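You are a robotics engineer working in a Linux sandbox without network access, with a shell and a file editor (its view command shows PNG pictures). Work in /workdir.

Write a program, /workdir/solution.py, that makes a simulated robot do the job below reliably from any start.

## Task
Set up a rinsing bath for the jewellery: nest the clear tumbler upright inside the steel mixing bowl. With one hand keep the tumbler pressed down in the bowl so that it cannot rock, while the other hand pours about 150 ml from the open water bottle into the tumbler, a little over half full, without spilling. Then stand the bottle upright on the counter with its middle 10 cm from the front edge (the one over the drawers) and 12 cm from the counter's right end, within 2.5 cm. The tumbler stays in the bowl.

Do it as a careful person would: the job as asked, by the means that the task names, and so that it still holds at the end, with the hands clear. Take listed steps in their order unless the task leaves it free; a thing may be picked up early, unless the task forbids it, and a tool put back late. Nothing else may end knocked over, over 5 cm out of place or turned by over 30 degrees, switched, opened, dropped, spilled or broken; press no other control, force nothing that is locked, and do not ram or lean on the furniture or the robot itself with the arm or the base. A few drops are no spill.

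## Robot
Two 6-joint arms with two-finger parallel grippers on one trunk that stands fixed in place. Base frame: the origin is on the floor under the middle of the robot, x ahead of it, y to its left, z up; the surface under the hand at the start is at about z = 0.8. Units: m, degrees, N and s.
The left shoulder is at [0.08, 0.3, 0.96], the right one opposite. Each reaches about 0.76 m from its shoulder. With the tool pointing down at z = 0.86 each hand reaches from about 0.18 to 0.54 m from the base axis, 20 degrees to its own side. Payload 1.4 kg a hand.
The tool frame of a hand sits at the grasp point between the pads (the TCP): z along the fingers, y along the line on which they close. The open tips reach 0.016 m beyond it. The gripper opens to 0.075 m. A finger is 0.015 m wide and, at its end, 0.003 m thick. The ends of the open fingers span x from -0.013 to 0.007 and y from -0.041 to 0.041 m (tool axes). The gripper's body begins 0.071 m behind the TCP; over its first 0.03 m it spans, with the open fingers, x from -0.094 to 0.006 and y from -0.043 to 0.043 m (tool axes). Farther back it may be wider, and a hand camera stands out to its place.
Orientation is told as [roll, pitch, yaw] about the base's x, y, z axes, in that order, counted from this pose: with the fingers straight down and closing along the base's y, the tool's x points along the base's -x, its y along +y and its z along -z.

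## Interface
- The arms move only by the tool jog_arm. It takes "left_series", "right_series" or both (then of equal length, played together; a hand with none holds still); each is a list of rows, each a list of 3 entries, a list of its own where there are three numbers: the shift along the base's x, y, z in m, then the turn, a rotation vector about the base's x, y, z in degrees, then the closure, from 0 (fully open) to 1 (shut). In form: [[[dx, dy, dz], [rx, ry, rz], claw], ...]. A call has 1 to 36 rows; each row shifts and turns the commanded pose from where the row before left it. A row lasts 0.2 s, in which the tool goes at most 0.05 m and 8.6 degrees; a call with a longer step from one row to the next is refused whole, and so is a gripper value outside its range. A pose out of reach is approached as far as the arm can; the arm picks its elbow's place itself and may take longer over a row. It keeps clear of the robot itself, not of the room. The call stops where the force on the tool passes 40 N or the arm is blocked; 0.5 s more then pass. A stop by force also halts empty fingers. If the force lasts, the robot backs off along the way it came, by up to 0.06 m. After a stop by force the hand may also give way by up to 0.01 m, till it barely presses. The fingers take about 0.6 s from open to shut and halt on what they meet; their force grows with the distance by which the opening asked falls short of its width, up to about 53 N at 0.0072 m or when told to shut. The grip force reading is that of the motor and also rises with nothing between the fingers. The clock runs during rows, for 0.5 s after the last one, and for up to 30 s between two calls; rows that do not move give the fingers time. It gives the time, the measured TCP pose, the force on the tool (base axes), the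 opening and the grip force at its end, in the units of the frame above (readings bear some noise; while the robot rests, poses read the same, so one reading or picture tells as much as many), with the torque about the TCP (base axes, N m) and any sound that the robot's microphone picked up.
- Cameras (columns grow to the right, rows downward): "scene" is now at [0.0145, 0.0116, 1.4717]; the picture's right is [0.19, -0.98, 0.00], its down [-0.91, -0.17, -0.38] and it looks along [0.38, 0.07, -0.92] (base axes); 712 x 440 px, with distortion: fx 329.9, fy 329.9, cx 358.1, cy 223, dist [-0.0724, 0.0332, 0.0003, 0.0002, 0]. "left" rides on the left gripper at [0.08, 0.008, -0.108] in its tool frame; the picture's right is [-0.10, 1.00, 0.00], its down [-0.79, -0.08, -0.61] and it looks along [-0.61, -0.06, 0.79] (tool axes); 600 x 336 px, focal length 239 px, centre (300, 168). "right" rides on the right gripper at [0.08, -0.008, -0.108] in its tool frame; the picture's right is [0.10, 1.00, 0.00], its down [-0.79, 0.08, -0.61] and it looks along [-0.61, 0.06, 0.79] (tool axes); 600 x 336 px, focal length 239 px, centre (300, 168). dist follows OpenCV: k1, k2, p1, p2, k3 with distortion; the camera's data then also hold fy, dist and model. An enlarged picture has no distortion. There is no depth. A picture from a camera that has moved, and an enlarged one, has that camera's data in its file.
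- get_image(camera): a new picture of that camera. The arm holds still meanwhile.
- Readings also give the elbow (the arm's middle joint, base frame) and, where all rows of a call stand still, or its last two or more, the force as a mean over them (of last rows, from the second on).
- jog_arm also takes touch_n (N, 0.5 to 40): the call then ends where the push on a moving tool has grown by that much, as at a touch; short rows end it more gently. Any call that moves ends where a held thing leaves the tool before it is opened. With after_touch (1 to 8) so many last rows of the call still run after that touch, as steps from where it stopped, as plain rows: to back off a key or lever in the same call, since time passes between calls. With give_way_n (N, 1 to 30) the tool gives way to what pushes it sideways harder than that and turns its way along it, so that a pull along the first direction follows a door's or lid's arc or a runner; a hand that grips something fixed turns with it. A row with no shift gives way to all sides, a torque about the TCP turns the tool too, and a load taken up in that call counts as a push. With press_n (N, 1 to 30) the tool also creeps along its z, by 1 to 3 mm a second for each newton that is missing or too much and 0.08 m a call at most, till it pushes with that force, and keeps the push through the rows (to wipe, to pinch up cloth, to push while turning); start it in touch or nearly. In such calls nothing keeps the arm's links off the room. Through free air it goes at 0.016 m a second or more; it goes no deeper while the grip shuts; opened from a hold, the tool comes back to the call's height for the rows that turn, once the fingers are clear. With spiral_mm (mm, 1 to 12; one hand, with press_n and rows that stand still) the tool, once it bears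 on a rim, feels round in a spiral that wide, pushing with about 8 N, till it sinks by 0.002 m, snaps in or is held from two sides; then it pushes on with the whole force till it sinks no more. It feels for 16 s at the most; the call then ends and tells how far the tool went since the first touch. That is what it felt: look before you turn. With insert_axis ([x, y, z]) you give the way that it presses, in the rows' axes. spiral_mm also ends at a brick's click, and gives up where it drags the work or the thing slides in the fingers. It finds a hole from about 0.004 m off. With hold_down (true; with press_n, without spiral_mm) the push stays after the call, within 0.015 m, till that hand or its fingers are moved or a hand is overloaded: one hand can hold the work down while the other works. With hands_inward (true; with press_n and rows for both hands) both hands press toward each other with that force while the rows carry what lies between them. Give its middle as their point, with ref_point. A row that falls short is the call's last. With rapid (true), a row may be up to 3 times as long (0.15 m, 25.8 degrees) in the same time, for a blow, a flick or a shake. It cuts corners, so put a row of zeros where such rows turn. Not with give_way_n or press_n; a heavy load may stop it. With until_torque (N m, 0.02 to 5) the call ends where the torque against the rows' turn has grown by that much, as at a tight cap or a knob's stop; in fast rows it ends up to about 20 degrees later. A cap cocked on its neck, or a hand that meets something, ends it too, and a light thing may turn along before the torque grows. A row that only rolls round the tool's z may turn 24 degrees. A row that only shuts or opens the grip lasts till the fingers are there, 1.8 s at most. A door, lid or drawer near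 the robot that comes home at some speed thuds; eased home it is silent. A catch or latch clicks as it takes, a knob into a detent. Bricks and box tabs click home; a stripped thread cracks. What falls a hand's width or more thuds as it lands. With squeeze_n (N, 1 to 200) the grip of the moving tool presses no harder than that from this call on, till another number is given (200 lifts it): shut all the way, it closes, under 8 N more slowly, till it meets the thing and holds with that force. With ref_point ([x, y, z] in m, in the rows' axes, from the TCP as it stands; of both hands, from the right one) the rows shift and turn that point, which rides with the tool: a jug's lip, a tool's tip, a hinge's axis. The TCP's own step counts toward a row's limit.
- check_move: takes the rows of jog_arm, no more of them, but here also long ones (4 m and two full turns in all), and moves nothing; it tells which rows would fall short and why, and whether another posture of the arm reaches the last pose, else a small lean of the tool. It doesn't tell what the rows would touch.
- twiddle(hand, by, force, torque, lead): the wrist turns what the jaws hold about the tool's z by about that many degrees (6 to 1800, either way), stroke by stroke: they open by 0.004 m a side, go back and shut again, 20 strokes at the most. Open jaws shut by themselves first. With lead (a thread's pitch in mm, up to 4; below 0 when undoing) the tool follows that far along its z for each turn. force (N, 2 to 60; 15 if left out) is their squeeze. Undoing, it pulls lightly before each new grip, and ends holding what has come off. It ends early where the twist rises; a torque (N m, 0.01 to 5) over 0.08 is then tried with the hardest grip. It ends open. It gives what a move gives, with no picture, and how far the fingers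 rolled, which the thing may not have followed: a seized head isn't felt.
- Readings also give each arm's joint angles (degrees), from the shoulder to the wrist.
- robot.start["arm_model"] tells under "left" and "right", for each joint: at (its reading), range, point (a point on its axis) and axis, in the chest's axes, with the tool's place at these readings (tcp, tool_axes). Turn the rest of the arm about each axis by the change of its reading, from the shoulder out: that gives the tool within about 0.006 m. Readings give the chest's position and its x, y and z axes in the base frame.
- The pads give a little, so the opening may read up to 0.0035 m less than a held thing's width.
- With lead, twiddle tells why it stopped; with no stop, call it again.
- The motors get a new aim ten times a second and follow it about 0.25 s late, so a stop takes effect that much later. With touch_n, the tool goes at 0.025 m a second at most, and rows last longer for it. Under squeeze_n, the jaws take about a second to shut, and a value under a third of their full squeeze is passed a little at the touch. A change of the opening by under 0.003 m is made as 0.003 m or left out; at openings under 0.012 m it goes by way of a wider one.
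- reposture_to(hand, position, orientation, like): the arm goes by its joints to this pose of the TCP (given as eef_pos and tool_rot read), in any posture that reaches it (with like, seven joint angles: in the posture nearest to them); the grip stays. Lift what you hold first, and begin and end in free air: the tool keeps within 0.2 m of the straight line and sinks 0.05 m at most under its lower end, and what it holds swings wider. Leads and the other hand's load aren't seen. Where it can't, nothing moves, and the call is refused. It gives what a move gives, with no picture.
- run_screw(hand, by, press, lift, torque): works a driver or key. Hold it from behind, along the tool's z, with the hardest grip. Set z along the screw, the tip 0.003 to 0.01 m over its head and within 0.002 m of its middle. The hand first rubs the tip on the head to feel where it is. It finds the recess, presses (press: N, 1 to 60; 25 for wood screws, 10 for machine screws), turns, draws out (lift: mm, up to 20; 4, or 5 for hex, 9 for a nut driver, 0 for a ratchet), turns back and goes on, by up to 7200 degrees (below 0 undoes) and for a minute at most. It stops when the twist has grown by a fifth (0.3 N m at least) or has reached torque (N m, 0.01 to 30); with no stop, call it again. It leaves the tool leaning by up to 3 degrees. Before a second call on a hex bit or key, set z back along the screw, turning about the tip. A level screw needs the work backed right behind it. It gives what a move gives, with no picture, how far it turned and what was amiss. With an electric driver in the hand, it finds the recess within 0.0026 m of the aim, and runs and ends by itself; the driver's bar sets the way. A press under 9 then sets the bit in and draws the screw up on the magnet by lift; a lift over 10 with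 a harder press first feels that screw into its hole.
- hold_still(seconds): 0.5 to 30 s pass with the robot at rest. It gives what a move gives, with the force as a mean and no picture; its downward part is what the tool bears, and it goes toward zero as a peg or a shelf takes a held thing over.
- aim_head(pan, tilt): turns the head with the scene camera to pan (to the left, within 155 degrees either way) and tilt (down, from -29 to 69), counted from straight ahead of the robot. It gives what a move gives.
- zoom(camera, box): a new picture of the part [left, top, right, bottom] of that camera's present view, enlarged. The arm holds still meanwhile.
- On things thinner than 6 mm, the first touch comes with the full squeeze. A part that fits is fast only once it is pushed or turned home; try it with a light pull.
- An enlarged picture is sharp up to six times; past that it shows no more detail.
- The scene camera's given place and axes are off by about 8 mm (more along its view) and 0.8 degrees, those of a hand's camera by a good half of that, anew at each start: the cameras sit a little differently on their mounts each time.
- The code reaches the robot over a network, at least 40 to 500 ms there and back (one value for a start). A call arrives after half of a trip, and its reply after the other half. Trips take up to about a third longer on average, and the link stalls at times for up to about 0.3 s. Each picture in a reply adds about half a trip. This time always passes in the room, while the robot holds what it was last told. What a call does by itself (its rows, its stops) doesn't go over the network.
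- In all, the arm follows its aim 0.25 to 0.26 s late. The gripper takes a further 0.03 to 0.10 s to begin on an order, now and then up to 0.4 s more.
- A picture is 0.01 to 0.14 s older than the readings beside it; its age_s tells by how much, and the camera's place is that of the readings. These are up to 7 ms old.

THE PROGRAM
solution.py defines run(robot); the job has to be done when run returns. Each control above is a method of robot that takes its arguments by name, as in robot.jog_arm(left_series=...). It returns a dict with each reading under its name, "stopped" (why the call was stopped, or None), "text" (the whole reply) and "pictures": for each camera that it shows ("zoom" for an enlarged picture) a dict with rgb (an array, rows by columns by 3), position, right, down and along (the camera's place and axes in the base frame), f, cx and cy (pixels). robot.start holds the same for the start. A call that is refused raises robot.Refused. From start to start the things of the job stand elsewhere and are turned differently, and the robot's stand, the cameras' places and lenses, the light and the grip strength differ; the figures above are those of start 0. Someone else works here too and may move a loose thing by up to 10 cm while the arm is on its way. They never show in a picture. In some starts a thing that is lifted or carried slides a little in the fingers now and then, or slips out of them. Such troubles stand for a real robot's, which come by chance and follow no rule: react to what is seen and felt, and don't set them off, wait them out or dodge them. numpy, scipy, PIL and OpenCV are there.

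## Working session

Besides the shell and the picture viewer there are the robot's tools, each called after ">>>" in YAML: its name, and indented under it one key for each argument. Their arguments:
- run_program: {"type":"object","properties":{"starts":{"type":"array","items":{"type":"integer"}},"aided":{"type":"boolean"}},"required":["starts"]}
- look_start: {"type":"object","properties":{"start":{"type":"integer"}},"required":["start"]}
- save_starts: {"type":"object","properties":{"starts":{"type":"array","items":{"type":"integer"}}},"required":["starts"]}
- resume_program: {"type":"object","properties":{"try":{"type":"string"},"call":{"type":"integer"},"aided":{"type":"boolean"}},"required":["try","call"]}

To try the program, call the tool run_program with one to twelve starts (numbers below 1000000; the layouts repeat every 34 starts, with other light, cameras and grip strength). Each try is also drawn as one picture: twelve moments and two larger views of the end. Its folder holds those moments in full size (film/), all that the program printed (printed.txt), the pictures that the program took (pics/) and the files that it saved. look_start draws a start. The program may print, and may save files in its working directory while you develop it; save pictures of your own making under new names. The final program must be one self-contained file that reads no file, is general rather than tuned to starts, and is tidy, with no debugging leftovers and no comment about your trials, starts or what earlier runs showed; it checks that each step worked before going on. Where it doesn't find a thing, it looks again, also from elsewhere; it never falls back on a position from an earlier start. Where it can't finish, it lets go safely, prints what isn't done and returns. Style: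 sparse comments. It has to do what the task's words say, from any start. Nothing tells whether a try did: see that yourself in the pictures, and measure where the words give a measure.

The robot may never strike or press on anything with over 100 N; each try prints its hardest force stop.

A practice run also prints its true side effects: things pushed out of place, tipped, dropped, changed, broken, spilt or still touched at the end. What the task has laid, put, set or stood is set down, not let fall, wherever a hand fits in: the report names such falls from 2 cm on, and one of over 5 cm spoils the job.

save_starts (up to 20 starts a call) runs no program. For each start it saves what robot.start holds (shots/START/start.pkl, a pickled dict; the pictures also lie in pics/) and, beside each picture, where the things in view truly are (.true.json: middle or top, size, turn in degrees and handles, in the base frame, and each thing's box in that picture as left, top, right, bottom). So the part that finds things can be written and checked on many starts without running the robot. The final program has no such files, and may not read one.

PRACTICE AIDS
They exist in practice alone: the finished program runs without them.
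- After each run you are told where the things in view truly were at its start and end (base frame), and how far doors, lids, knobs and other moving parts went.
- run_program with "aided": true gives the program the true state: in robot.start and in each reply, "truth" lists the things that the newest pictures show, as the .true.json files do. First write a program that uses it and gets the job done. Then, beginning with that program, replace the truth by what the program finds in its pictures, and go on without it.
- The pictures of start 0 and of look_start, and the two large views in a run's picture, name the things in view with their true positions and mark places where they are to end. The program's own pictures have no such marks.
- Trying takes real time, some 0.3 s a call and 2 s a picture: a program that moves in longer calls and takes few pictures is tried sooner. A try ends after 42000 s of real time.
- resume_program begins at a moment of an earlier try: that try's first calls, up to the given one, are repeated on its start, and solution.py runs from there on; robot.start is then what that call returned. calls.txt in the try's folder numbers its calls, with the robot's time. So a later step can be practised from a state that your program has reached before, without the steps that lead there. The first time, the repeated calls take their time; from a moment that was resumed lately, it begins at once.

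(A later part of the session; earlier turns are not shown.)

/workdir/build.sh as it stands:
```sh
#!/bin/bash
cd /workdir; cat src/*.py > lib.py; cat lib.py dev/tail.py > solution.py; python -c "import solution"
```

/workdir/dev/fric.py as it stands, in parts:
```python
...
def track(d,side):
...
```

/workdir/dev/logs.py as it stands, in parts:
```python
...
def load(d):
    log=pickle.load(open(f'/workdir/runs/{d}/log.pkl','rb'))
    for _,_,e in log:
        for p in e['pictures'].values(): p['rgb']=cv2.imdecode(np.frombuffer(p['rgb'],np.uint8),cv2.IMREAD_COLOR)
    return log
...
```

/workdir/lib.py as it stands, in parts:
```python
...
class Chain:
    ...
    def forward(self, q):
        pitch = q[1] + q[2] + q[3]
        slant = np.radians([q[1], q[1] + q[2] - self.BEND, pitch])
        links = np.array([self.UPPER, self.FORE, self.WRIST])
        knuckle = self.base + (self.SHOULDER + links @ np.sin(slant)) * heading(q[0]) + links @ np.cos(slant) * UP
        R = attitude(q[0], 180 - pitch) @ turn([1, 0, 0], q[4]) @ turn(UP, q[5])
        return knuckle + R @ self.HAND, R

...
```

```bash
cd /workdir && cat src/b_see.py && cat src/d_job.py && cat dev/tail.py
```

```text
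FINGER = np.array([[-0.043, 0, -0.04], [-0.0068, 0, 0.014], [0.006, 0, 0.016], [0.006, 0.003, 0.016],
                   [0.006, 0.008, -0.0115], [0.006, 0.0191, -0.038]])


def lattice(*spans):
    return np.stack(np.meshgrid(*spans, indexing='ij'), -1).reshape(-1, len(spans))


def around(reach, step):
    n = int(round(reach / step))
    return np.arange(-n, n + 1) * step


def climb(score, start, step):
    """The nearest maximum of a score that takes many guesses at once."""
    best, step = np.array(start, float), np.array(step, float) * np.ones(len(start))
    moves = lattice(*[[0, -1, 1]] * len(best))
    halvings = 0
    for _ in range(60):
        values = score(best + moves * step)
        k = np.argmax(values)
        best = best + moves[k] * step
        if k == 0:
            step, halvings = step / 2, halvings + 1
            if halvings == 4:
                break
    return best, values[k]


def sample(image, pixels):
    flat = pixels.reshape(-1, pixels.shape[-2], 2).astype(np.float32)
    values = np.concatenate([cv2.remap(image, flat[i:i + 30000], None, cv2.INTER_LINEAR) for i in range(0, len(flat), 30000)])
    return values.reshape(pixels.shape[:-1] + image.shape[2:])


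def slopes(image, blur):
    smooth = cv2.GaussianBlur(image.astype(np.float32), (0, 0), blur)
    return cv2.Scharr(smooth, cv2.CV_32F, 1, 0) / 32, cv2.Scharr(smooth, cv2.CV_32F, 0, 1) / 32


class View:
    """One picture with its camera. The rows of `axes` are the picture's right, down and along."""

    def __init__(self, picture):
        self.rgb = np.ascontiguousarray(picture['rgb'])
        self.eye = np.array(picture['position'], float)
        self.axes = Rot.from_matrix(np.array([picture[k] for k in ('right', 'down', 'along')], float)).as_matrix()
        self.f, self.middle = float(picture['f']), np.array([picture['cx'], picture['cy']], float)
        self.grey = cv2.cvtColor(self.rgb, cv2.COLOR_RGB2GRAY)
        self.free = np.ones(self.grey.shape, np.float32)
        self.maps = {}

    def project(self, points):
        d = (np.asarray(points) - self.eye) @ self.axes.T
        return self.middle + self.f * d[..., :2] / np.maximum(d[..., 2:], 1e-3)

    def trace(self, points, tangents):
        pixels = self.project(points)
        way = self.project(points + 1e-4 * tangents) - pixels
        return pixels, way / (np.linalg.norm(way, axis=-1, keepdims=True) + 1e-9)

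    def rays(self, pixels):
        xy = (np.asarray(pixels, float) - self.middle) / self.f
        return np.concatenate([xy, np.ones(xy.shape[:-1] + (1,))], -1) @ self.axes

    def on_level(self, pixels, z):
        d = self.rays(pixels)
        return self.eye + d * ((z - self.eye[2]) / d[..., 2:])

    def hide(self, points, margin=3):
        hull = cv2.convexHull(np.clip(self.project(points), -5000, 5000).astype(np.int32))
        cv2.fillConvexPoly(self.free, hull, 0)
        cv2.polylines(self.free, [hull], True, 0, 2 * margin + 1)
        self.maps = {}

    def layers(self, blur, floor):
        """Per pixel: edge direction as a doubled angle scaled by its strength, yellowness, and whether it is in view."""
        if (blur, floor) not in self.maps:
            gx, gy = slopes(60 * np.log(self.grey + 40.0), 0.6)
            xx, yy, xy = (cv2.GaussianBlur(m, (0, 0), blur) for m in (gx * gx, gy * gy, gx * gy))
            energy = xx + yy + 1e-6
            gain = 1 / np.sqrt(energy * (energy + floor ** 2))
            r, g, b = self.rgb.astype(np.float32).transpose(2, 0, 1)
            yellow = np.clip((np.minimum(r, 1.3 * g) - b - 2 * np.maximum(g - r, 0)) / (r + 40) * 2.5 - 0.4, 0, 1)
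            layers = [(yy - xx) * gain, -2 * xy * gain, cv2.GaussianBlur(yellow, (0, 0), blur), np.ones_like(yellow)]
            self.maps[blur, floor] = np.dstack(layers) * self.free[..., None]
        return self.maps[blur, floor]


class Shape:
    """The outline of a round thing, from rings (height, radius, arc, weight) and sides (two heights and radii, weight)."""

    def __init__(self, rings, sides=(), yellow=None):
        rows = []
        for h, r, arc, weight in list(rings) + ([yellow] if yellow else []):
            n = int(arc / 10)
            rows += [(h, r, a, 0, 0, weight / n, (h, r, arc, weight) == yellow) for a in np.radians((np.arange(n) + 0.5) * 10 - arc / 2)]
        for h0, r0, h1, r1, weight in sides:
            rows += [(h0 + u * (h1 - h0), r0 + u * (r1 - r0), 0, side, (r1 - r0) / (h1 - h0), weight / 16, 0)
                     for u in np.linspace(0, 1, 8) for side in (-1, 1)]
        self.h, self.r, self.angle, self.side, self.slope, self.weight, self.yellow = np.array(rows, float).T
        self.weight /= self.weight.sum()

    def outline(self, foot, eye, axis=UP):
        foot = np.asarray(foot)[..., None, :]
        axis = np.broadcast_to(np.asarray(axis)[..., None, :], foot.shape)
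        rise = ((eye - foot) * axis).sum(-1)
        toward = eye - foot - rise[..., None] * axis
        distance = np.linalg.norm(toward, axis=-1) + 1e-9
        toward = toward / distance[..., None]
        across = np.cross(axis, toward)
        graze = np.arccos(np.clip((self.r - self.slope * (self.h - rise)) / distance, -1, 1))
        angle = (self.angle + self.side * graze)[..., None]
        radial = np.cos(angle) * toward + np.sin(angle) * across
        tangents = np.where(self.side[:, None] == 0, np.cos(angle) * across - np.sin(angle) * toward, axis + self.slope[:, None] * radial)
        return foot + self.h[:, None] * axis + self.r[:, None] * radial, tangents

    def match(self, view, foot, axis=UP, blur=1.0, floor=4.0, needed=0.7):
        pixels, way = view.trace(*self.outline(foot, view.eye, axis))
        c, s, yellow, seen = np.moveaxis(sample(view.layers(blur, floor), pixels), -1, 0)
        along = c * (way[..., 0] ** 2 - way[..., 1] ** 2) + s * 2 * way[..., 0] * way[..., 1]
        return np.where(self.yellow > 0, yellow, along) @ self.weight / np.maximum(seen @ self.weight, needed)


TUMBLER = Shape([(0.091, 0.039, 360, 3)], [(0.015, 0.036, 0.085, 0.0395, 1)])
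BOWL = Shape([(0.069, 0.079, 360, 3), (0.069, 0.0845, 360, 1)])
BOTTLE = Shape([(0.057, 0.032, 140, 1), (0.107, 0.032, 140, 1)], [(0.058, 0.032, 0.106, 0.032, 1.5), (0.145, 0.0285, 0.178, 0.017, 0.7)], (0.196, 0.016, 240, 2))


def lines_of(view, shortest=16):
    found = cv2.createLineSegmentDetector().detect(view.grey)[0]
    ends = np.zeros((0, 2, 2)) if found is None else found.reshape(-1, 2, 2).astype(float)
    ends = ends[np.linalg.norm(ends[:, 1] - ends[:, 0], axis=1) > shortest]
    return ends[sample(view.free, ends.mean(1)[None])[0] > 0.5] if len(ends) else ends


def squareness(view):
    """A score for small turns of the camera (about its own axes): how many straight edges then run along the room's axes."""
    ends = lines_of(view)
    length = np.linalg.norm(ends[:, 1] - ends[:, 0], axis=1)
    a, b = view.rays(ends[:, 0]), view.rays(ends[:, 1])
    normal, middle = (m / np.linalg.norm(m, axis=1)[:, None] for m in (np.cross(a, b), a + b))
    leverage = np.maximum(np.sqrt(1 - middle ** 2), 0.15)
    axes = view.axes.copy()

    def score(turns, blur=0.0):
        turned = np.einsum('kij,nj->kni', Rot.from_rotvec(turns @ axes, degrees=True).as_matrix(), normal)
        off = (np.abs(turned) / leverage).min(-1)
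        return np.exp(-0.5 * off ** 2 / ((0.004 + 0.35 / length) ** 2 + blur ** 2)) @ np.sqrt(length)
    return score


def finger_fit(view, mount):
    """A score for shifts of the camera on its mount: how well the fingers' dark outline then lies on the picture's."""
    points, tangents = [], []
    for side in (-1, 1):
        knots = (FINGER + [0, view.width / 2, 0]) * [1, side, 1]
        for a, b, n in zip(knots, knots[1:], (14, 4, 2, 6, 12)):
            points += [a + (b - a) * (k + 0.5) / n for k in range(n)]
            tangents += [side * unit(b - a)] * n
    points, tangents = np.array(points) - mount, np.array(tangents)
    gradient = np.dstack(slopes(np.log(view.rgb.max(2) + 15.0), 1.0))
    own = copy.copy(view)
    own.eye, own.axes = np.zeros(3), view.lens

    def score(shifts):
        pixels, way = own.trace(points - shifts[:, None], tangents)
        g = sample(gradient, pixels)
        return np.tanh((g[..., 0] * way[..., 1] - g[..., 1] * way[..., 0]) / 0.3).mean(-1)
    return score


def hide_gripper(view, tcp, tool, width):
    half = width / 2
    for side in (-1, 1):
        finger = np.array([[0.007, half, 0.017], [0.007, half + 0.004, 0.017], [-0.008, half, 0.016], [-0.07, half, -0.066],
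                           [0.007, half, -0.066], [0.007, half + 0.02, -0.038], [0.007, half + 0.031, -0.06], [-0.02, half + 0.03, -0.075]])
        view.hide(tcp + finger * [1, side, 1] @ tool.T)
    body = lattice([0.008, -0.02], [-max(half + 0.03, 0.05), max(half + 0.03, 0.05)], [-0.058, -0.095])
    view.hide(tcp + body @ tool.T)


def search(views, shape, low, high, z=COUNTER, avoid=()):
    """Where the shape stands best in all the views together, as refined in the view that shows it best."""
    xs, ys = (np.arange(a, b, 0.004) for a, b in zip(low, high))
    grid = lattice(xs, ys, [z])
    maps = [np.concatenate([shape.match(view, grid[i:i + 4000], blur=1.8, floor=1.5) for i in range(0, len(grid), 4000)]) for view in views]
    total = sum(maximum_filter(np.maximum(m, 0).reshape(len(xs), -1), 5).ravel() ** 2 for m in maps)
    for place, radius in avoid:
        total[np.linalg.norm(grid[:, :2] - place[:2], axis=1) < radius] = 0
    near = np.linalg.norm(grid - grid[np.argmax(total)], axis=1) < 0.02
    return max((refine(view, shape, grid[near][np.argmax(m[near])], 0.004) for view, m in zip(views, maps)), key=lambda fit: fit[1])


def refine(view, shape, guess, reach, axis=UP):
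    """The shape's foot within some reach of a guess, and how well it fits there."""
    def score(feet, **how):
        return shape.match(view, feet, axis, **how) - 0.02 * ((feet[:, 2] - guess[2]) / 0.008) ** 2
    grid = guess + lattice(around(reach, 0.002), around(reach, 0.002), around(0.01, 0.002))
    rough = score(grid, blur=1.8, floor=1.5)
    return max((climb(score, grid[k], 0.002) for k in np.argsort(-rough)[:4]), key=lambda fit: fit[1])


def find_corner(views, inside):
    """The counter's front right corner, from where the colour of its top ends; `inside` is a place on that top."""
    xs, ys = np.arange(0.15, inside[0] + 0.2, 0.002), np.arange(-0.75, inside[1] + 0.25, 0.002)
    plane = lattice(xs, ys, [COUNTER]).reshape(len(xs), len(ys), 3)
    tops, seens = [], []
    for view in views:
        logs = np.log(cv2.GaussianBlur(view.rgb.astype(np.float32), (0, 0), 0.8) + 10)
        tint, seen = np.moveaxis(sample(np.dstack([logs[..., 2] - logs[..., 0], view.free]), view.project(plane)), -1, 0)
        near = (seen > 0.99) & (np.abs(plane[..., 0] - inside[0]) < 0.06) & (np.abs(plane[..., 1] - inside[1]) < 0.2)
        if near.sum() > 500:
            tops.append(np.exp(-0.5 * ((tint - np.median(tint[near])) / 0.06) ** 2))
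            seens.append(seen > 0.99)
    if not tops:
        return None

    def onset(top, seen):
        both = seen[:, 4:] & seen[:, :-4]
        count = both.sum((0, 2))
        rise = np.convolve(((top[:, 4:] - top[:, :-4]) * both).sum((0, 2)) / np.maximum(count, 30), [0.25, 0.5, 0.25], 'same')
        return np.argmax(rise) + 2, rise.max()
    top, seen = np.array(tops), np.array(seens)
    i, front = onset(top[:, xs < inside[0]][:, :, ys > inside[1] - 0.25], seen[:, xs < inside[0]][:, :, ys > inside[1] - 0.25])
    j, end = onset(*(m[:, i + 5:i + 100][:, :, ys < inside[1]].transpose(0, 2, 1) for m in (top, seen)))
    return np.array([xs[i], ys[j], COUNTER]) if min(front, end) > 0.25 else None


class Job:
    LOOKOUTS = {'left': [(0.30, 0.22, 1.07, -5, 18), (0.46, 0.2, 1.06, -10, 27)],
                'right': [(0.43, -0.2, 1.08, 8, 26), (0.26, -0.24, 1.07, 5, 18)]}
    TUMBLER_HEIGHT, TUMBLER_WEIGHT, BOWL_FLOOR = 0.092, 2.3, 0.004
    GRASP_HEIGHT, GRASP_LEAN = 0.08, 72

    def __init__(self, robot):
        self.robot, self.readings = robot, dict(robot.start)
        self.left, self.right = (Hand(robot, side, self.readings) for side in ('left', 'right'))

    def lookout(self, hand, k):
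        x, y, z, azimuth, lean = self.LOOKOUTS[hand.side][k]
        hand.sweep((np.array([x, y, z]), attitude(azimuth, lean)))

    def survey(self):
        views = {}
        for hand in (self.left, self.right):
            views[hand.side] = [hand.picture()]
            hand.rise(1.07)
        for hand in (self.left, self.right):
            for k in range(2):
                self.lookout(hand, k)
                views[hand.side].append(hand.picture())
            hand.calibrate(views[hand.side])
        left, right = views['left'][1:], views['right'][1:]
        self.bowl, a = search(left + right, BOWL, (0.3, -0.3), (0.76, 0.35))
        self.tumbler, b = search(left + right, TUMBLER, (0.3, -0.15), (0.76, 0.5), avoid=[(self.bowl, 0.11)])
        self.bottle, c = search(right, BOTTLE, (0.3, -0.5), (0.76, 0.1), avoid=[(self.bowl, 0.11)])
        self.corner = find_corner(right, self.bowl)
        note('survey', a, b, c, bowl=self.bowl, tumbler=self.tumbler, bottle=self.bottle, corner=self.corner)

    def pinch(self, foot, above=0.0):
        azimuth = bearing(foot - self.left.chain.base) - 10
        rim = foot + (self.TUMBLER_HEIGHT - 0.007 + above) * UP
        return rim + 0.035 * heading(azimuth + 90) + 0.003 * heading(azimuth), attitude(azimuth, self.lean)

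    def take_tumbler(self):
        hand = self.left
        self.lean = 60
        while self.lean < 70 and not hand.reaches([self.pinch(self.bowl, 0.1), self.pinch(self.tumbler, 0.1)]):
            self.lean += 1
        out = unit((self.tumbler - hand.chain.base) * [1, 1, 0])
        for back, above, lean in ((0.05, 0.14, 42), (0.05, 0.08, self.lean), (0.0, 0.04, self.lean), (0.0, 0.0, self.lean)):
            p, R = self.pinch(self.tumbler, above)
            pose = p - back * out, attitude(bearing(R[:, 2]), lean)
            while not hand.reaches([pose]):
                pose = pose[0] - 0.01 * out, pose[1]
            if lean < 50:
                hand.sweep(pose)
            else:
                hand.go(pose, 0.002 if back == 0 else 0.01)
            foot, score = refine(hand.look(), TUMBLER, self.tumbler, 0.016)
            note('tumbler', score, tumbler=foot)
            if score > 0.35:
                self.tumbler = foot
            if above == 0.08:
                hand.grip(0.04)
        hand.go(self.pinch(self.tumbler))
        hand.grip(0, squeeze_n=30)
        p, R = hand.pose()
        self.foot_in_hand = R.T @ (self.tumbler - p)
        hand.load_at = R.T @ (self.tumbler + 0.04 * UP - p)
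        note('pinched', hand.width)
        hand.look()
        hand.line((p + 0.01 * UP, R), speed=0.01, weight=self.TUMBLER_WEIGHT)
        note('taken', *(hand.pose()[0] - p))
        hand.go(self.pinch(self.tumbler, 0.09), 0.004)
        hand.look()

    def nest(self):
        hand = self.left
        for above in (0.09, 0.05, 0.025):
            hand.go(self.pinch(self.bowl, above), 0.003)
            view = hand.look()
            foot, score = refine(view, BOWL, self.bowl, 0.016)
            p, R = hand.pose()
            held, fit = refine(view, TUMBLER, p + R @ self.foot_in_hand, 0.01)
            note('nest', score, fit, *(R.T @ (held - p) - self.foot_in_hand), bowl=foot, tumbler=held)
            self.right.look()
            if score > 0.35:
                self.bowl = foot
        hand.go(self.pinch(self.bowl, 0.01))
        hand.line(self.pinch(self.bowl, self.BOWL_FLOOR), speed=0.005, weight=0)
        hand.look()
        hand.grip(0.03)
        view = hand.look()
        self.tumbler, score = refine(view, TUMBLER, self.bowl + self.BOWL_FLOOR * UP, 0.012)
        note('seated', score, tumbler=self.tumbler)
        hand.go(self.pinch(self.tumbler))
        hand.grip(0)
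        hand.look()
        p, R = hand.pose()
        hand.load_at = np.zeros(3)
        hand.bear(-4)
        note('pressed', hand.width, *(hand.pose()[0] - p), *rotvec(hand.pose()[1] @ R.T))
        hand.look()
        hand.send(hand.steps([], 10), press_n=4, hold_down=True, insert_axis=[0, 0, -1])
        note('held', hand.width, *(hand.pose()[0] - p), *rotvec(hand.pose()[1] @ R.T))
        hand.look()

    def clasp(self, foot, azimuth, back=0.0, above=0.0):
        return foot + (self.GRASP_HEIGHT + above) * UP - back * heading(azimuth), attitude(azimuth, self.GRASP_LEAN)

    def approach_azimuth(self, foot):
        hand = self.right
        for extra in range(0, 70, 5):
            azimuth = bearing(foot - hand.chain.base) + extra
            if hand.reaches([self.clasp(foot, azimuth, back) for back in (0, 0.08)], 5):
                return azimuth
        raise Stuck('the bottle is out of reach')

    def take_bottle(self):
        hand = self.right
        self.bottle, score = refine(hand.look(), BOTTLE, self.bottle, 0.016)
        azimuth = self.approach_azimuth(self.bottle)
        hand.sweep(self.clasp(self.bottle, azimuth, 0.1, 0.1))
        for back, above in ((0.1, 0.1), (0.07, 0), (0.035, 0), (0, 0)):
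            hand.go(self.clasp(self.bottle, azimuth, back, above), 0.01 if above else 0.0015, speed=0.06)
            foot, score = refine(hand.look(), BOTTLE, self.bottle, 0.016)
            note('bottle', score, bottle=foot)
            if score > 0.35:
                self.bottle = foot
        hand.grip(0, squeeze_n=20)
        hand.look()
        p, R = hand.pose()
        self.foot_in_hand = R.T @ (self.bottle - p)
        hand.load_at = R.T @ (self.bottle + 0.085 * UP - p)
        hand.line((p + 0.02 * UP, R), speed=0.01, weight=4.8)
        note('taken', hand.width, *(hand.pose()[0] - p), *rotvec(hand.pose()[1] @ R.T))
        hand.go((p + 0.04 * UP, R))
        hand.look()
        hand.line((p, R), speed=0.01)
        hand.bear(0)
        hand.grip(0.075)
        hand.line(self.clasp(self.bottle, azimuth, 0.07))
        hand.look()


def run(robot):
    job = Job(robot)
    job.survey()
    job.take_tumbler()
    job.nest()
    job.take_bottle()


import pickle, time, traceback
_run, _log, _truth = run, [], {}
_names = {'bowl': ('wash bowl', .035), 'tumbler': ('tumbler', .046), 'bottle': ('water bottle', .1065)}
def note(tag, *values, **places):
    text = f'{len(_log) - 1} {tag} ' + ' '.join(f'{v:.3f}' if abs(v) < 1 else f'{v:.1f}' for v in values)
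    for k, p in places.items():
        t = _truth.get(_names[k][0]) if k in _names else _truth.get('lid')
        if p is None: text += f' {k} None'
        elif t:
            true = np.array(t['centre']) - ([0, 0, _names[k][1]] if k in _names else [.21, .15, .006])
            text += f' {k}{np.round((p - true) * 1000).astype(int).tolist()}'.replace(', ', ',') + (f"t{t['tilt']}" if t.get('tilt') else '')
        else: text += f' {k}@{np.round(p * 1000).astype(int).tolist()}'.replace(', ', ',')
    _notes.append(text)
_notes = []
class _Proxy:
    def __init__(self, robot):
        self._r = robot; self.start = robot.start; self.Refused = robot.Refused; self._keep('start', {}, robot.start)
    def _keep(self, name, kw, r):
        for t in r.get('truth') or []:
            if 'centre' in t: _truth[t['name']] = t
        e = dict(r); e['pictures'] = {c: {**p, 'rgb': cv2.imencode('.png', p['rgb'])[1].tobytes()} for c, p in (r.get('pictures') or {}).items()}
        _log.append((name, kw, e)); return r
    def __getattr__(self, name):
        return lambda **kw: self._keep(name, kw, getattr(self._r, name)(**kw))
def run(robot):
    try: _run(_Proxy(robot))
    except Exception: _notes.append(traceback.format_exc()); print(traceback.format_exc()[-300:])
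    finally: pickle.dump(_log, open('log.pkl', 'wb')); open('notes.txt', 'w').write('\n'.join(_notes) + '\n')
```

```bash
cd /workdir && ls dev runs && cat dev/logs.py dev/fric.py dev/geo.py dev/truth.py dev/x1.py && cat runs/011_start14/notes.txt runs/010_start14/notes.txt
```

```text
dev:
base.py
data.py
e2.py
e3.py
e4.py
e5.py
e6.py
fric.py
geo.py
geo2.py
kin.py
lev.py
logs.py
mont.py
rig.py
see.py
summ.py
t_kin.py
tail.py
truecam.py
truth.py
util.py
x1.py

runs:
003_start5
004_start5
005_start5
006_start5
007_start5
008_start14
008_start21
008_start30
009_start14
009_start21
009_start30
010_start14
010_start5
011_start1
011_start14
import pickle,cv2,numpy as np,sys
sys.path[:0]=['/workdir','/workdir/dev']
from util import sheet,label,dots
def load(d):
    log=pickle.load(open(f'/workdir/runs/{d}/log.pkl','rb'))
    for _,_,e in log:
        for p in e['pictures'].values(): p['rgb']=cv2.imdecode(np.frombuffer(p['rgb'],np.uint8),cv2.IMREAD_COLOR)
    return log
def upright(im): return np.ascontiguousarray(im[::-1,::-1])
def views(d):
    "every hand picture of a run as a placed View, by call number"
    import lib
    log=load(d); out={}; truth={}
    class R:
        start=log[0][2]
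        def get_image(self,camera): return self.reply
    r=R(); readings=dict(r.start); H={s:lib.Hand(r,s,readings) for s in('left','right')}; first={'left':[],'right':[]}
    for i,(name,kw,e) in enumerate(log):
        for t in e.get('truth') or []:
            if 'centre' in t: truth[t['name']]=t
        if 'left_eef_pos' in e: readings.update(e)
        if name in('get_image','zoom') and kw['camera'] in H:
            s=kw['camera']; h=H[s]; r.reply={'pictures':{s:list(e['pictures'].values())[0]}}
            if len(first[s])<3:
                v=h.picture(); first[s].append(v)
                if len(first[s])==3: h.calibrate(first[s])
            elif name=='zoom': v=h.picture(); h.place_camera(v)
            else: v=h.look()
            v.side=s; v.truth=dict(truth); v.hand=h; v.n=i; out[i]=v
            v.T={k:np.array(truth[n]['centre'])-[0,0,z] for k,n,z in(('bowl','wash bowl',.035),('tumbler','tumbler',.046),('bottle','water bottle',.1065)) if n in truth}
        for v in out.values():
            if not hasattr(v,'pose') and len(first[v.side])==3: v.pose=v.hand.true(*v.read); v.skew=v.hand.skew.copy(); v.mount=v.hand.mount
    return out,log
def show(v,*outlines,s=1.5,text='',mask=False):
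    im=cv2.resize((v.rgb*(0.6+0.4*v.free[...,None])).astype(np.uint8) if mask else v.rgb,None,fx=s,fy=s,interpolation=cv2.INTER_CUBIC)
    for o,c in zip(outlines,[(255,0,255),(0,255,0),(0,200,255),(255,255,0)]): dots(im,v.project(o),c,s)
    return label(upright(im),f'{v.n} {text}')
if __name__=='__main__':
    log=load(sys.argv[1]); ns=[int(a) for a in sys.argv[3:]]
    if len(ns)==2 and ns[1]<0: ns=[i for i in range(ns[0],min(-ns[1]+1,len(log))) if log[i][2]['pictures']]
    sheet([label(upright(p['rgb']),f'{i} {c}') for i in ns for c,p in log[i][2]['pictures'].items()],int(sys.argv[2]),'/workdir/view/a.png')
import sys; sys.path.insert(0,'dev')
from logs import *; from lib import *
np.set_printoptions(precision=2,suppress=True,linewidth=170)
def track(d,side):
    log=load(d)
    class R: start=log[0][2]
    rd=dict(R.start); h=Hand(R,side,rd); aim=h.read(); out=[]; q=h.joints()
    for i,(n,kw,e) in enumerate(log):
        if n=='jog_arm' and side+'_series' in kw:
            if 'press_n' in kw or e['stopped']: break
            A=[h.chain.inverse(*aim,-10)]
            for s,t,c in kw[side+'_series']: aim=aim[0]+s,turn(t,1)@aim[1]; A.append(h.chain.inverse(*aim,-10))
            rd.update(e); q1=h.joints(); out.append((i,np.array(A),q,q1,e[side+'_finger_force']>4 and e[side+'_gripper_width']>.002,h)); q=q1
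    return out
if __name__=='__main__':
  for d,side in(('011_start14','left'),('011_start1','left'),('010_start5','right'),('010_start14','right')):
    O=[o for o in track(d,side) if not o[4]]; print(d,side)
    for j in range(6):
        rows=[(np.sign(A[-1,j]-A[max(-5,-len(A)),j]),A[-1,j]-q1[j],abs(q1[j]-q0[j])) for i,A,q0,q1,_,h in O if abs(q1[j]-q0[j])>.25]
        r=np.array(rows); f=lambda m:f'{r[m,1].mean():+.2f}±{r[m,1].std():.2f}({m.sum()})' if m.any() else '--'
        print('   j',j+1,'up small',f((r[:,0]>0)&(r[:,2]<1.5)),'big',f((r[:,0]>0)&(r[:,2]>=1.5)),' down small',f((r[:,0]<0)&(r[:,2]<1.5)),'big',f((r[:,0]<0)&(r[:,2]>=1.5)))
  for i,A,q0,q1,_,h in track('011_start14','left')[18:36]: print(i,'cmd',A[-1]-A[0],'got',q1-q0,'lag',A[-1]-q1,int(_))
import sys; sys.path.insert(0,'dev')
from kin import *; from truth import *
from scipy.spatial import cKDTree
def seg(a,b,n): return np.linspace(a,b,n)
def hand_pts(w):
    h=w/2; P=[]
    for s in(-1,1):
        for u in np.linspace(0,1,9):
            z=0.016-0.082*u; x0=-0.008-0.086*u; t=0.003+0.03*u
            for y in(h,h+t): P+=list(seg([x0,s*y,z],[0.007,s*y,z],2+int(u*7)))
    for z in(-0.068,-0.088):
        for y in np.linspace(-max(h+0.033,.055),max(h+0.033,.055),10): P+=list(seg([-0.094,y,z],[0.006,y,z],7))
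    P=np.array(P); r=np.zeros(len(P))
    S=[([-0.044,0,z],0.031) for z in(-0.11,-0.13,-0.15,-0.17,-0.19)]+[([-0.085,0,-0.105],0.02),([0.088,0,-0.116],0.02)]+[(p,0.008) for p in seg([0.08,0,-0.115],[-0.01,0,-0.14],6)]
    return np.r_[P,[s[0] for s in S]],np.r_[r,[s[1] for s in S]]
def arm_pts(ch,p,R,w):
    q=ch.inverse(p,R)
    if q is None: return None
    P,r=hand_pts(w); P=P@R.T+p
    sh,el,wr,kn=ch.forward(q,True)
    a5=-attitude(q[0],180-q[1]-q[2]-q[3])[:,0]
    E=np.r_[seg(el,wr,10),seg(wr,kn+0.055*a5,4),[kn+0.06*a5]]
    return np.r_[P,E],np.r_[r,np.full(len(E),0.036)],q
PROF=np.array([[0,.03],[.01,.032],[.135,.032],[.16,.026],[.185,.015],[.197,.017],[.213,.013]])
def bottle_pts():
    h=np.linspace(0,.213,30); r=np.interp(h,*PROF.T); a=np.linspace(0,2*np.pi,16,endpoint=False)
    return np.array([[rr*np.cos(t),rr*np.sin(t),hh] for hh,rr in zip(h,r) for t in a])
BP=bottle_pts()
def cyl(P,r,c,R,z1):
    d=np.hypot(*(P[:,:2]-c[:2]).T)-R; e=P[:,2]-z1
    return (np.where((d>0)&(e>0),np.hypot(d,e),np.maximum(d,e))-r).min()
L=Chain([.06,.3,.96]); Rr=Chain([.06,-.3,.96])
def pour(C,beta,sig,tau,z,alpha=18,hg=0.078,back=0.012):
    Rb=turn(UP,beta)@turn([0,1,0],tau); R=Rb@turn(UP,sig)@attitude(0,90-alpha)
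    lip=C-back*heading(beta); lip[2]=z; base=lip-Rb@[0.012,0,0.213]
    return base+hg*Rb[:,2],R,BP@Rb.T+base
def ev(C,K,beta,sig,lean=56,daz=0):
    az=bearing(C-L.base)+daz; p=C+0.035*heading(az+90); p[2]=0.886
    A=arm_pts(L,p,attitude(az,lean),0.008)
    if A is None: return None
    tr=cKDTree(A[0]); out=[]
    for tau in(50,60,70,80,88):
        for z in np.arange(0.91,1.03,0.004):
            p,R,B=pour(C,beta,sig,tau,z); a=arm_pts(Rr,p,R,0.061)
            if a is None: return None
            P=np.r_[a[0],B]; r=np.r_[a[1],np.zeros(len(B))]
            over=P[:,0]>K[0]-r
            cl=min(cyl(P,r,C,.04,.896),cyl(P,r,C,.085,.87),(P[over,2]-r[over]).min()-.8)
            if cl>0.014: break
        d=np.linalg.norm(P[:,None]-A[0][None],axis=2)-r[:,None]-A[1][None]
        box=np.maximum(K[0]+0.257-P[:,0],P[:,2]-0.885)-r
        out.append((z,d[:len(a[0])].min(),d[len(a[0]):].min(),box.min(),a[2]))
    return out
if __name__=='__main__':
  for s in[24,31,7,18,14]:
    T=layout(s); C=T['wash bowl']; print('start',s,C)
    for beta in(60,75,90):
        for sig in(-30,-45,-60):
            o=ev(C,T['corner'],beta,sig)
            if o is None: print('  ',beta,sig,'--'); continue
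            print('  ',beta,sig,'z',[round(x[0]*1000-896) for x in o],'arm',[round(x[1]*1000) for x in o],'bot',round(min(x[2] for x in o)*1000),'box',round(min(x[3] for x in o)*1000),'q',np.round(o[3][4]))
import json,numpy as np
def layout(s):
    s%=34; T={}
    for c in ['scene','left','right']:
        for t in json.load(open(f'/workdir/shots/{s}/pics/000_{c}.true.json'))['things']:
            if 'centre' in t: T.setdefault(t['name'],np.array(t['centre']))
            elif t['name']=='wash bowl': T.setdefault('wash bowl',np.array(t['top'])+[0,0,.031])
    T['corner']=T['lid']+[-0.21,-0.15,-0.006]
    return T
def _run(robot):
    job = Job(robot); job.survey(); hand = job.left; job.lean = 60
    hand.face(job.tumbler + 0.05 * UP, 0.27, 30)
    job.tumbler, s = refine(hand.look(), TUMBLER, job.tumbler, 0.016); note('face', s, tumbler=job.tumbler)
    def pinch(above, roll, ahead, deep):
        azimuth = bearing(job.tumbler - hand.chain.base) - 10
        rim = job.tumbler + (0.092 - deep + above) * UP
        return rim + 0.0355 * heading(azimuth + 90) + ahead * heading(azimuth), turn(heading(azimuth), -roll) @ attitude(azimuth, 60)
    hand.sweep(pinch(0.06, 0, 0, 0))
    for a in [(0, .003, .007), (4, .003, .007), (4, -.003, .007), (4, .009, .007), (4, -.001, .001), (4, .005, .001), (4, -.007, .001), (6, -.001, .001)]:
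        hand.grip(0.04)
        hand.go(pinch(0.04, *a))
        job.tumbler, s = refine(hand.look(), TUMBLER, job.tumbler, 0.012); note('look', s, *a, tumbler=job.tumbler)
        hand.go(pinch(0, *a), 0.0015); hand.grip(0, squeeze_n=30); p, R = hand.pose()
        hand.look(); note('   pinched', hand.width, tumbler=job.tumbler)
        hand.load_at = R.T @ (job.tumbler + 0.04 * UP - p)
        hand.line((p + 0.02 * UP, R), speed=0.015, weight=2.3); hand.go((p + 0.02 * UP, R))
        hand.look(); note('   lifted', hand.width, tumbler=job.tumbler + 0.02 * UP)
        hand.line((p + 0.004 * UP, R), speed=0.02); hand.line((p, R), speed=0.005, weight=0)
12 survey 0.712 0.579 0.628 bowl[6,-6,-6] tumbler[5,-4,0] bottle[8,-6,1] corner[-2,-10,0]
14 face 0.681 tumbler[-2,-4,3]
21 look 0.645 0.000 0.003 0.007 tumbler[-1,-2,7]
25    pinched 0.009 tumbler[-4,-2,7]
31    lifted 0.008 tumbler[-9,-3,8]t5
36 look 0.497 4.0 0.003 0.007 tumbler[4,-6,9]
39    pinched 0.000 tumbler[4,-6,9]
43    lifted 0.000 tumbler[4,-6,29]
48 look 0.491 4.0 -0.003 0.007 tumbler[11,-12,9]
52    pinched 0.007 tumbler[2,-1,8]t1
56    lifted 0.007 tumbler[1,-1,9]t1
63 look 0.639 4.0 0.009 0.007 tumbler[-1,-5,7]
69    pinched 0.009 tumbler[-6,-2,7]t1
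73    lifted 0.009 tumbler[-6,-2,10]
81 look 0.637 4.0 -0.001 0.001 tumbler[1,-2,8]
84    pinched 0.000 tumbler[1,-2,8]
88    lifted 0.000 tumbler[1,-2,28]
93 look 0.517 4.0 0.005 0.001 tumbler[10,-12,9]
99    pinched 0.005 tumbler[-8,10,7]t4
102    lifted 0.005 tumbler[-2,7,27]t3
108 look 0.630 4.0 -0.007 0.001 tumbler[0,-3,8]
114    pinched 0.005 tumbler[0,-3,8]t1
118    lifted 0.005 tumbler[1,-3,11]
126 look 0.685 6.0 -0.001 0.001 tumbler[1,-4,6]
129    pinched 0.006 tumbler[-3,0,3]t5
133    lifted 0.006 tumbler[-2,0,6]t5
12 survey 0.724 0.570 0.632 bowl[6,-7,-6] tumbler[-2,-1,4] bottle[8,-6,0] corner[-2,-8,0]
14 tumbler 0.641 tumbler[6,-4,1]
17 tumbler 0.653 tumbler[3,-5,6]
21 tumbler 0.647 tumbler[2,-8,7]
24 tumbler 0.407 tumbler[-1,-3,8]
29 pinched 0.010
31 taken 0.000 0.002 0.004
37 nest 0.342 0.214 -0.005 -0.002 0.013 bowl[19,-36,2] tumbler[0,-14,7]t7
40 nest 0.443 0.210 -0.006 -0.001 0.014 bowl[0,-9,5] tumbler[3,-14,7]t6
43 nest 0.595 0.174 0.002 0.001 0.005 bowl[-9,-5,9] tumbler[-5,-6,5]t7
52 seated 0.239 tumbler[0,-7,10]
58 pressed 0.009 -0.001 0.000 -0.002 -0.101 0.643 0.127
60 held 0.009 -0.000 0.001 -0.002 -0.236 -0.094 0.430
66 bottle 0.657 bottle[10,-4,-4]
71 bottle 0.571 bottle[13,-2,-1]
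74 bottle 0.635 bottle[10,-2,-1]
77 bottle 0.524 bottle[12,-3,-1]
80 taken 0.060 -0.004 0.000 0.004 -0.272 1.7 0.062
```

```bash
cd /workdir && ./build.sh && cat > /tmp/a.py <<'E'
import sys; sys.path.insert(0,'dev'); sys.path.insert(0,'.')
from fric import *
log=load('011_start14')
for i,A,q0,q1,g,h in track('011_start14','left'): print(i,'cmd',A[-1]-A[0],'lag',A[-1]-q1,'q',q1[1:4].round(),int(g))
print(log[40][2]['text'])
E
python /tmp/a.py | awk 'NR%2==0 || NR>95' | cut -c1-200 | head -90
```

```text
5 cmd [-18.92 -21.83  22.46  -3.58  -4.94 -13.77] lag [-0.48 -0.78  0.59 -0.44 -0.37 -0.39] q [-7. 89. 80.] 0
13 cmd [ -0.38  26.86 -19.64 -12.12   1.48   4.55] lag [ 0.05  0.74 -0.1  -0.06  0.55  0.59] q [44. 48. 56.] 0
16 cmd [0. 0. 0. 0. 0. 0.] lag [ 0.24 -0.97  0.31 -0.26  0.34  0.49] q [39. 80.  1.] 0
18 cmd [-0.01  0.52  0.23 -0.59 -0.28 -0.29] lag [ 0.15  0.06  0.41 -0.61 -0.04 -0.04] q [39. 83. -4.] 0
20 cmd [-0.01  0.51 -0.33  0.59  0.17 -0.25] lag [ 0.07  0.78 -0.13  0.05 -0.04 -0.41] q [39. 83. -4.] 0
23 cmd [ 0.02  0.12  0.45 -0.46 -0.31  0.18] lag [ 0.05  0.74  0.64 -0.67 -0.6  -0.04] q [ 43.  85. -10.] 0
26 cmd [-0.1  -3.23 -1.48  0.13  0.4   0.25] lag [ 0.01 -2.   -0.74 -1.11 -0.07  0.34] q [43. 85. -9.] 1
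28 cmd [-0.08 -0.31 -0.31 -1.3   0.28 -0.49] lag [-0.09 -2.3  -0.94 -3.27  0.43 -0.48] q [41. 85. -7.] 1
30 cmd [-0.05 -0.07  0.31  0.28  0.21 -0.32] lag [-0.15 -2.29 -0.55 -2.54  0.64 -0.66] q [41. 85. -9.] 1
33 cmd [ 0.11  3.13  1.04  1.04 -0.12  0.11] lag [ 0.02  1.01 -0.11 -0.89  0.25 -0.16] q [ 42.  86. -11.] 1
35 cmd [ 1.15 -2.37 -5.37  9.    2.55 -1.88] lag [ 0.47 -1.06 -0.84  0.65  0.54 -0.45] q [42. 82. -3.] 0
38 cmd [0. 0. 0. 0. 0. 0.] lag [ 0.28  0.58 -0.15 -0.06  0.29  0.06] q [44. 79. -6.] 0
41 cmd [-0.03 -0.58  0.54  2.23 -0.38  0.31] lag [ 0.19 -1.24  0.24  0.43 -0.06  0.2 ] q [43. 76. -2.] 0
44 cmd [-0.03  0.9   2.78 -4.39 -0.12  0.26] lag [ 0.14 -0.34  0.54 -0.52 -0.18  0.19] q [43. 79. -5.] 0
46 cmd [0. 0. 0. 0. 0. 0.] lag [ 0.14  1.36  0.44  1.38 -0.26  0.19] q [43. 80. -6.] 0
49 cmd [-0.47  2.75  0.04 -7.25  0.23  0.17] lag [-0.06  0.62 -0.23 -0.19  0.27  0.42] q [44. 79. -7.] 0
51 cmd [0. 0. 0. 0. 0. 0.] lag [ 0.13  0.6  -0.39  0.04 -0.22  0.23] q [46. 80. -7.] 1
54 cmd [-0.02 -1.5   0.22  0.17  0.4   0.15] lag [ 0.07 -2.61 -0.28 -2.62  0.85 -0.03] q [45. 78. -4.] 1
57 cmd [ 0.02  1.26  1.96 -3.31  0.16 -0.11] lag [ 0.08 -1.3   0.09 -3.27  1.07 -0.27] q [44. 80. -7.] 1
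59 cmd [0. 0. 0. 0. 0. 0.] lag [ 0.13  0.44 -0.04 -1.26  0.67 -0.08] q [45. 81. -8.] 0
61 cmd [-0.07  0.15 -0.43  1.58 -0.47  0.1 ] lag [-0.03  0.6  -0.23  0.32 -0.34  0.12] q [45. 71.  1.] 0
64 cmd [-0.3   1.83  6.72 -7.91  0.18 -0.12] lag [ 0.03  0.66  0.89 -0.57  0.19  0.14] q [47. 77. -6.] 0
66 cmd [ 0.03 -0.14 -0.24  0.29  0.06 -0.16] lag [ 0.1   0.45  0.28 -0.09  0.34  0.16] q [48. 78. -6.] 0
68 cmd [0. 0. 0. 0. 0. 0.] lag [ 0.1   0.39  0.01  0.11 -0.04  0.07] q [48. 78. -6.] 1
71 cmd [ 0.04 -1.64 -0.07 -0.15  0.23  0.15] lag [ 0.14 -2.49 -0.46 -2.75  0.78 -0.07] q [46. 76. -4.] 1
74 cmd [ 0.06  1.36  1.18 -2.07  0.34 -0.2 ] lag [ 0.14 -1.26 -0.03 -3.22  0.96 -0.31] q [46. 77. -6.] 1
76 cmd [0. 0. 0. 0. 0. 0.] lag [ 0.23  0.27  0.04 -0.54  0.58 -0.04] q [47. 78. -7.] 0
78 cmd [ 0.11 -1.   -1.17  1.64 -0.32 -0.05] lag [ 0.44 -1.21 -0.12 -0.23  0.24 -0.15] q [42. 75.  2.] 0
80 cmd [-0.01 -0.06  0.82 -0.41 -0.06  0.26] lag [ 0.39 -1.22  0.92 -0.66  0.12  0.27] q [42. 76.  1.] 0
83 cmd [0. 0. 0. 0. 0. 0.] lag [0.31 0.62 0.   0.13 0.21 0.3 ] q [43. 81. -7.] 0
86 cmd [-0.01 -0.65  0.4   1.93 -0.35  0.27] lag [ 0.23 -1.2   0.43  0.57 -0.08  0.4 ] q [42. 78. -5.] 0
89 cmd [ 0.11  1.23  1.83 -3.11  0.36  0.03] lag [ 0.27  0.07  0.82 -0.72  0.1   0.4 ] q [42. 80. -5.] 0
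91 cmd [0. 0. 0. 0. 0. 0.] lag [ 0.32  1.66  0.58  2.38 -0.03  0.42] q [43. 81. -8.] 0
94 cmd [-0.92  6.19 -8.34  1.77 -0.02 -0.33] lag [-0.05  2.67 -6.53  8.6   0.08  0.28] q [49. 72. -3.] 0
96 cmd [-0.08  0.16  0.49 -0.16  0.06  0.06] lag [-0.13  2.93 -5.67  8.66  0.25  0.43] q [49. 72. -3.] 0
98 cmd [0. 0. 0. 0. 0. 0.] lag [ 0.09  2.7  -5.4   8.91 -0.59  0.44] q [50. 72. -3.] 1
101 cmd [ 0.02 -1.21 -1.06  0.99  0.17  0.17] lag [ 0.11 -0.77 -7.08  6.44  0.41  0.32] q [49. 71.  1.] 1
104 cmd [ 0.04  1.44  2.38  0.05 -0.24 -0.  ] lag [ 0.21  0.56 -5.12  6.98  0.44 -0.04] q [49. 73. -4.] 1
106 cmd [ 0.7  -4.63 -0.79  6.27 -0.07 -0.14] lag [ 0.53  0.92 -6.09  8.64  0.23  0.  ] q [44. 73.  1.] 0
109 cmd [-0.9   5.12  0.45 -5.13 -0.12  0.03] lag [ 0.03  2.6  -6.06  7.85  0.05  0.34] q [47. 73. -3.] 0
111 cmd [ 0.02 -0.08 -0.59  0.02  0.    0.25] lag [ 0.06  2.34 -6.15  7.76 -0.13  0.5 ] q [49. 72. -4.] 0
113 cmd [0. 0. 0. 0. 0. 0.] lag [ 0.07  2.09 -5.47  7.63 -0.26  0.28] q [49. 72. -4.] 1
116 cmd [ 0.13 -1.14 -0.97  0.68  0.36  0.11] lag [ 0.22 -0.56 -7.4   5.97  0.93  0.09] q [48. 70. -0.] 1
119 cmd [-0.    0.88  1.85 -2.55  0.06 -0.15] lag [ 0.21  0.2  -6.61  5.41  0.92 -0.06] q [48. 71. -2.] 1
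121 cmd [0. 0. 0. 0. 0. 0.] lag [ 0.28  1.92 -6.05  6.79  0.52  0.12] q [49. 72. -2.] 0
123 cmd [ 0.11  0.41 -1.43  2.45 -0.04  0.07] lag [ 0.38  3.28 -8.14  9.35  0.14  0.31] q [48. 64.  6.] 0
125 cmd [-0.03  0.05  0.77 -0.53 -0.22 -0.01] lag [ 0.29  3.3  -6.95  8.54 -0.22  0.28] q [49. 64.  6.] 0
128 cmd [0. 0. 0. 0. 0. 0.] lag [ 0.27  2.41 -5.83  8.16  0.06  0.44] q [50. 72. -3.] 1
130 cmd [ 0.01 -2.82 -2.06  0.38  0.76 -0.24] lag [ 0.22 -0.17 -7.04  6.5   0.61  0.13] q [50. 71. -1.] 1
131 cmd [-0.05 -1.3  -0.9   0.73 -0.    0.09] lag [ 0.18 -0.54 -7.62  6.47  0.63  0.1 ] q [49. 70. -0.] 1
132 cmd [-0.04 -0.44 -0.45 -0.05  0.03 -0.02] lag [ 0.19 -0.58 -7.37  5.84  0.78  0.13] q [49. 70.  0.] 1
134 cmd [ 0.    0.67  2.64 -3.59  0.2   0.1 ] lag [ 0.14 -0.11 -5.82  4.64  0.89  0.19] q [49. 71. -2.] 1
135 cmd [-0.06  2.12  2.16  0.64 -0.4   0.48] lag [ 0.25  1.71 -6.09  6.63  0.55  0.17] q [49. 73. -4.] 1
t: 68.9
left_eef_pos: [0.6854, 0.1773, 0.9422]
left_tool_rot: [-6.3, -65.2, -18.9]
left_ft_force: [2.4, -0.6, -0.6]
left_ft_torque: [0.04, 0.0, 0.03]
left_gripper_width: 0.0
left_finger_force: 42.5
left_joint angles: [7.0, 43.4, 0.0, 76.1, -3.6, 72.9, -5.2]
left_elbow: [0.2601, 0.2751, 1.1521]
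right_eef_pos: [0.2639, -0.239, 1.0701]
right_tool_rot: [0.1, -18.9, 5.0]
right_ft_force: [0.9, -0.5, 1.0]
right_ft_torque: [0.01, -0.01, 0.05]
right_gripper_width: 0.075
right_finger_force: 0.0
right_joint angles: [17.3, -16.4, 0.0, 97.2, 80.7, 93.8, 11.6]
right_elbow: [0.0081, -0.3161, 1.213]
left joints allow a turn about the tool's z of: [110.0, -120.0]
chest position: [0.0001, -0.0, 0.9602]
chest axes: [[1.0, 0.0, 0.0], [0.0, 1.0, 0.0], [0.0, 0.0, 1.0]]
head pan, tilt: [-7.8, 55.1]
```

```bash
cd /workdir && cat > /tmp/a.py <<'E'
import sys; sys.path.insert(0,'dev'); sys.path.insert(0,'.')
from fric import *
log=load('011_start14')
for i,A,q0,q1,g,h in track('011_start14','left'):
    if 91<=i<=96: print(i,'cmd',A[-1]-A[0],'lag',A[-1]-q1,'q',q1[1:4].round(),int(g), (h.chain.forward(A[-1])[0]-h.chain.forward(q1)[0])*1000, len(A)); print(log[i][2]['text'].split('\n')[:3], [k for k in log[i][2] if not k.startswith(('left_','right_'))])
print(log[94][2]['text'])
E
python /tmp/a.py; sed -n 90,98p runs/011_start14/calls.txt | cut -c1-300
```

```text
91 cmd [0. 0. 0. 0. 0. 0.] lag [ 0.32  1.66  0.58  2.38 -0.03  0.42] q [43. 81. -8.] 0 [ -9.4    5.21 -29.42] 4
['t: 147.7', 'left_eef_pos: [0.6768, 0.1712, 0.9197]', 'left_tool_rot: [-2.5, -64.6, -22.8]'] ['stopped', 'text', 't', 'left hand out of reach, approached as far as the arm can', "left joints allow a turn about the tool's z of", 'chest position', 'chest axes', 'head pan, tilt', 'truth', 'pictures']
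92 cmd [-0.21  0.3  -7.85  9.58  0.31 -0.41] lag [ 0.2   1.92 -6.3   8.62 -0.03  0.21] q [43. 80. -5.] 0 [ 0.91  2.36 -1.15] 5
['t: 149.2', 'left_eef_pos: [0.6716, 0.1698, 0.9158]', 'left_tool_rot: [-4.5, -62.3, -21.3]'] ['stopped', 'text', 't', "left joints allow a turn about the tool's z of", 'chest position', 'chest axes', 'head pan, tilt', 'truth', 'pictures']
94 cmd [-0.92  6.19 -8.34  1.77 -0.02 -0.33] lag [-0.05  2.67 -6.53  8.6   0.08  0.28] q [49. 72. -3.] 0 [-0.76 -0.43 -7.95] 5
['t: 150.8', 'left_eef_pos: [0.6931, 0.1591, 0.9116]', 'left_tool_rot: [-4.7, -63.1, -21.5]'] ['stopped', 'text', 't', "left joints allow a turn about the tool's z of", 'chest position', 'chest axes', 'head pan, tilt', 'truth', 'pictures']
95 cmd [-0.25  0.46  0.41 -0.37  0.08  0.07] lag [-0.12  2.81 -6.02  8.43  0.14  0.34] q [49. 72. -3.] 0 [ -2.63  -1.12 -12.75] 4
['t: 152.0', 'left_eef_pos: [0.6933, 0.157, 0.9096]', 'left_tool_rot: [-4.7, -63.1, -21.7]'] ['stopped', 'text', 't', "left joints allow a turn about the tool's z of", 'chest position', 'chest axes', 'head pan, tilt', 'truth', 'pictures']
96 cmd [-0.08  0.16  0.49 -0.16  0.06  0.06] lag [-0.13  2.93 -5.67  8.66  0.25  0.43] q [49. 72. -3.] 0 [ -4.8   -1.11 -17.34] 4
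['t: 153.2', 'left_eef_pos: [0.6936, 0.1563, 0.9094]', 'left_tool_rot: [-4.6, -63.3, -21.8]'] ['stopped', 'text', 't', "left joints allow a turn about the tool's z of", 'chest position', 'chest axes', 'head pan, tilt', 'truth', 'pictures']
t: 150.8
left_eef_pos: [0.6931, 0.1591, 0.9116]
left_tool_rot: [-4.7, -63.1, -21.5]
left_ft_force: [-7.1, 1.8, 0.1]
left_ft_torque: [-0.03, -0.14, -0.1]
left_gripper_width: 0.04
left_finger_force: 0.1
left_joint angles: [8.9, 48.8, 0.0, 71.8, -2.7, 74.1, -5.9]
left_elbow: [0.2761, 0.266, 1.1341]
right_eef_pos: [0.2635, -0.2389, 1.0699]
right_tool_rot: [0.1, -18.8, 5.0]
right_ft_force: [-0.1, -0.4, -0.8]
right_ft_torque: [-0.01, -0.04, 0.02]
right_gripper_width: 0.075
right_finger_force: 0.1
right_joint angles: [17.3, -16.5, 0.0, 97.3, 80.8, 93.9, 11.7]
right_elbow: [0.0069, -0.3159, 1.2131]
left joints allow a turn about the tool's z of: [110.0, -120.0]
chest position: [0.0001, -0.0, 0.9602]
chest axes: [[1.0, 0.0, 0.0], [0.0, 1.0, 0.0], [0.0, 0.0, 1.0]]
head pan, tilt: [-7.8, 55.1]
90 146.2 s jog_arm
91 147.7 s jog_arm
92 149.2 s jog_arm
93 149.3 s get_image
94 150.8 s jog_arm
95 152.0 s jog_arm
96 153.2 s jog_arm
97 154.4 s jog_arm
98 157.0 s jog_arm
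```

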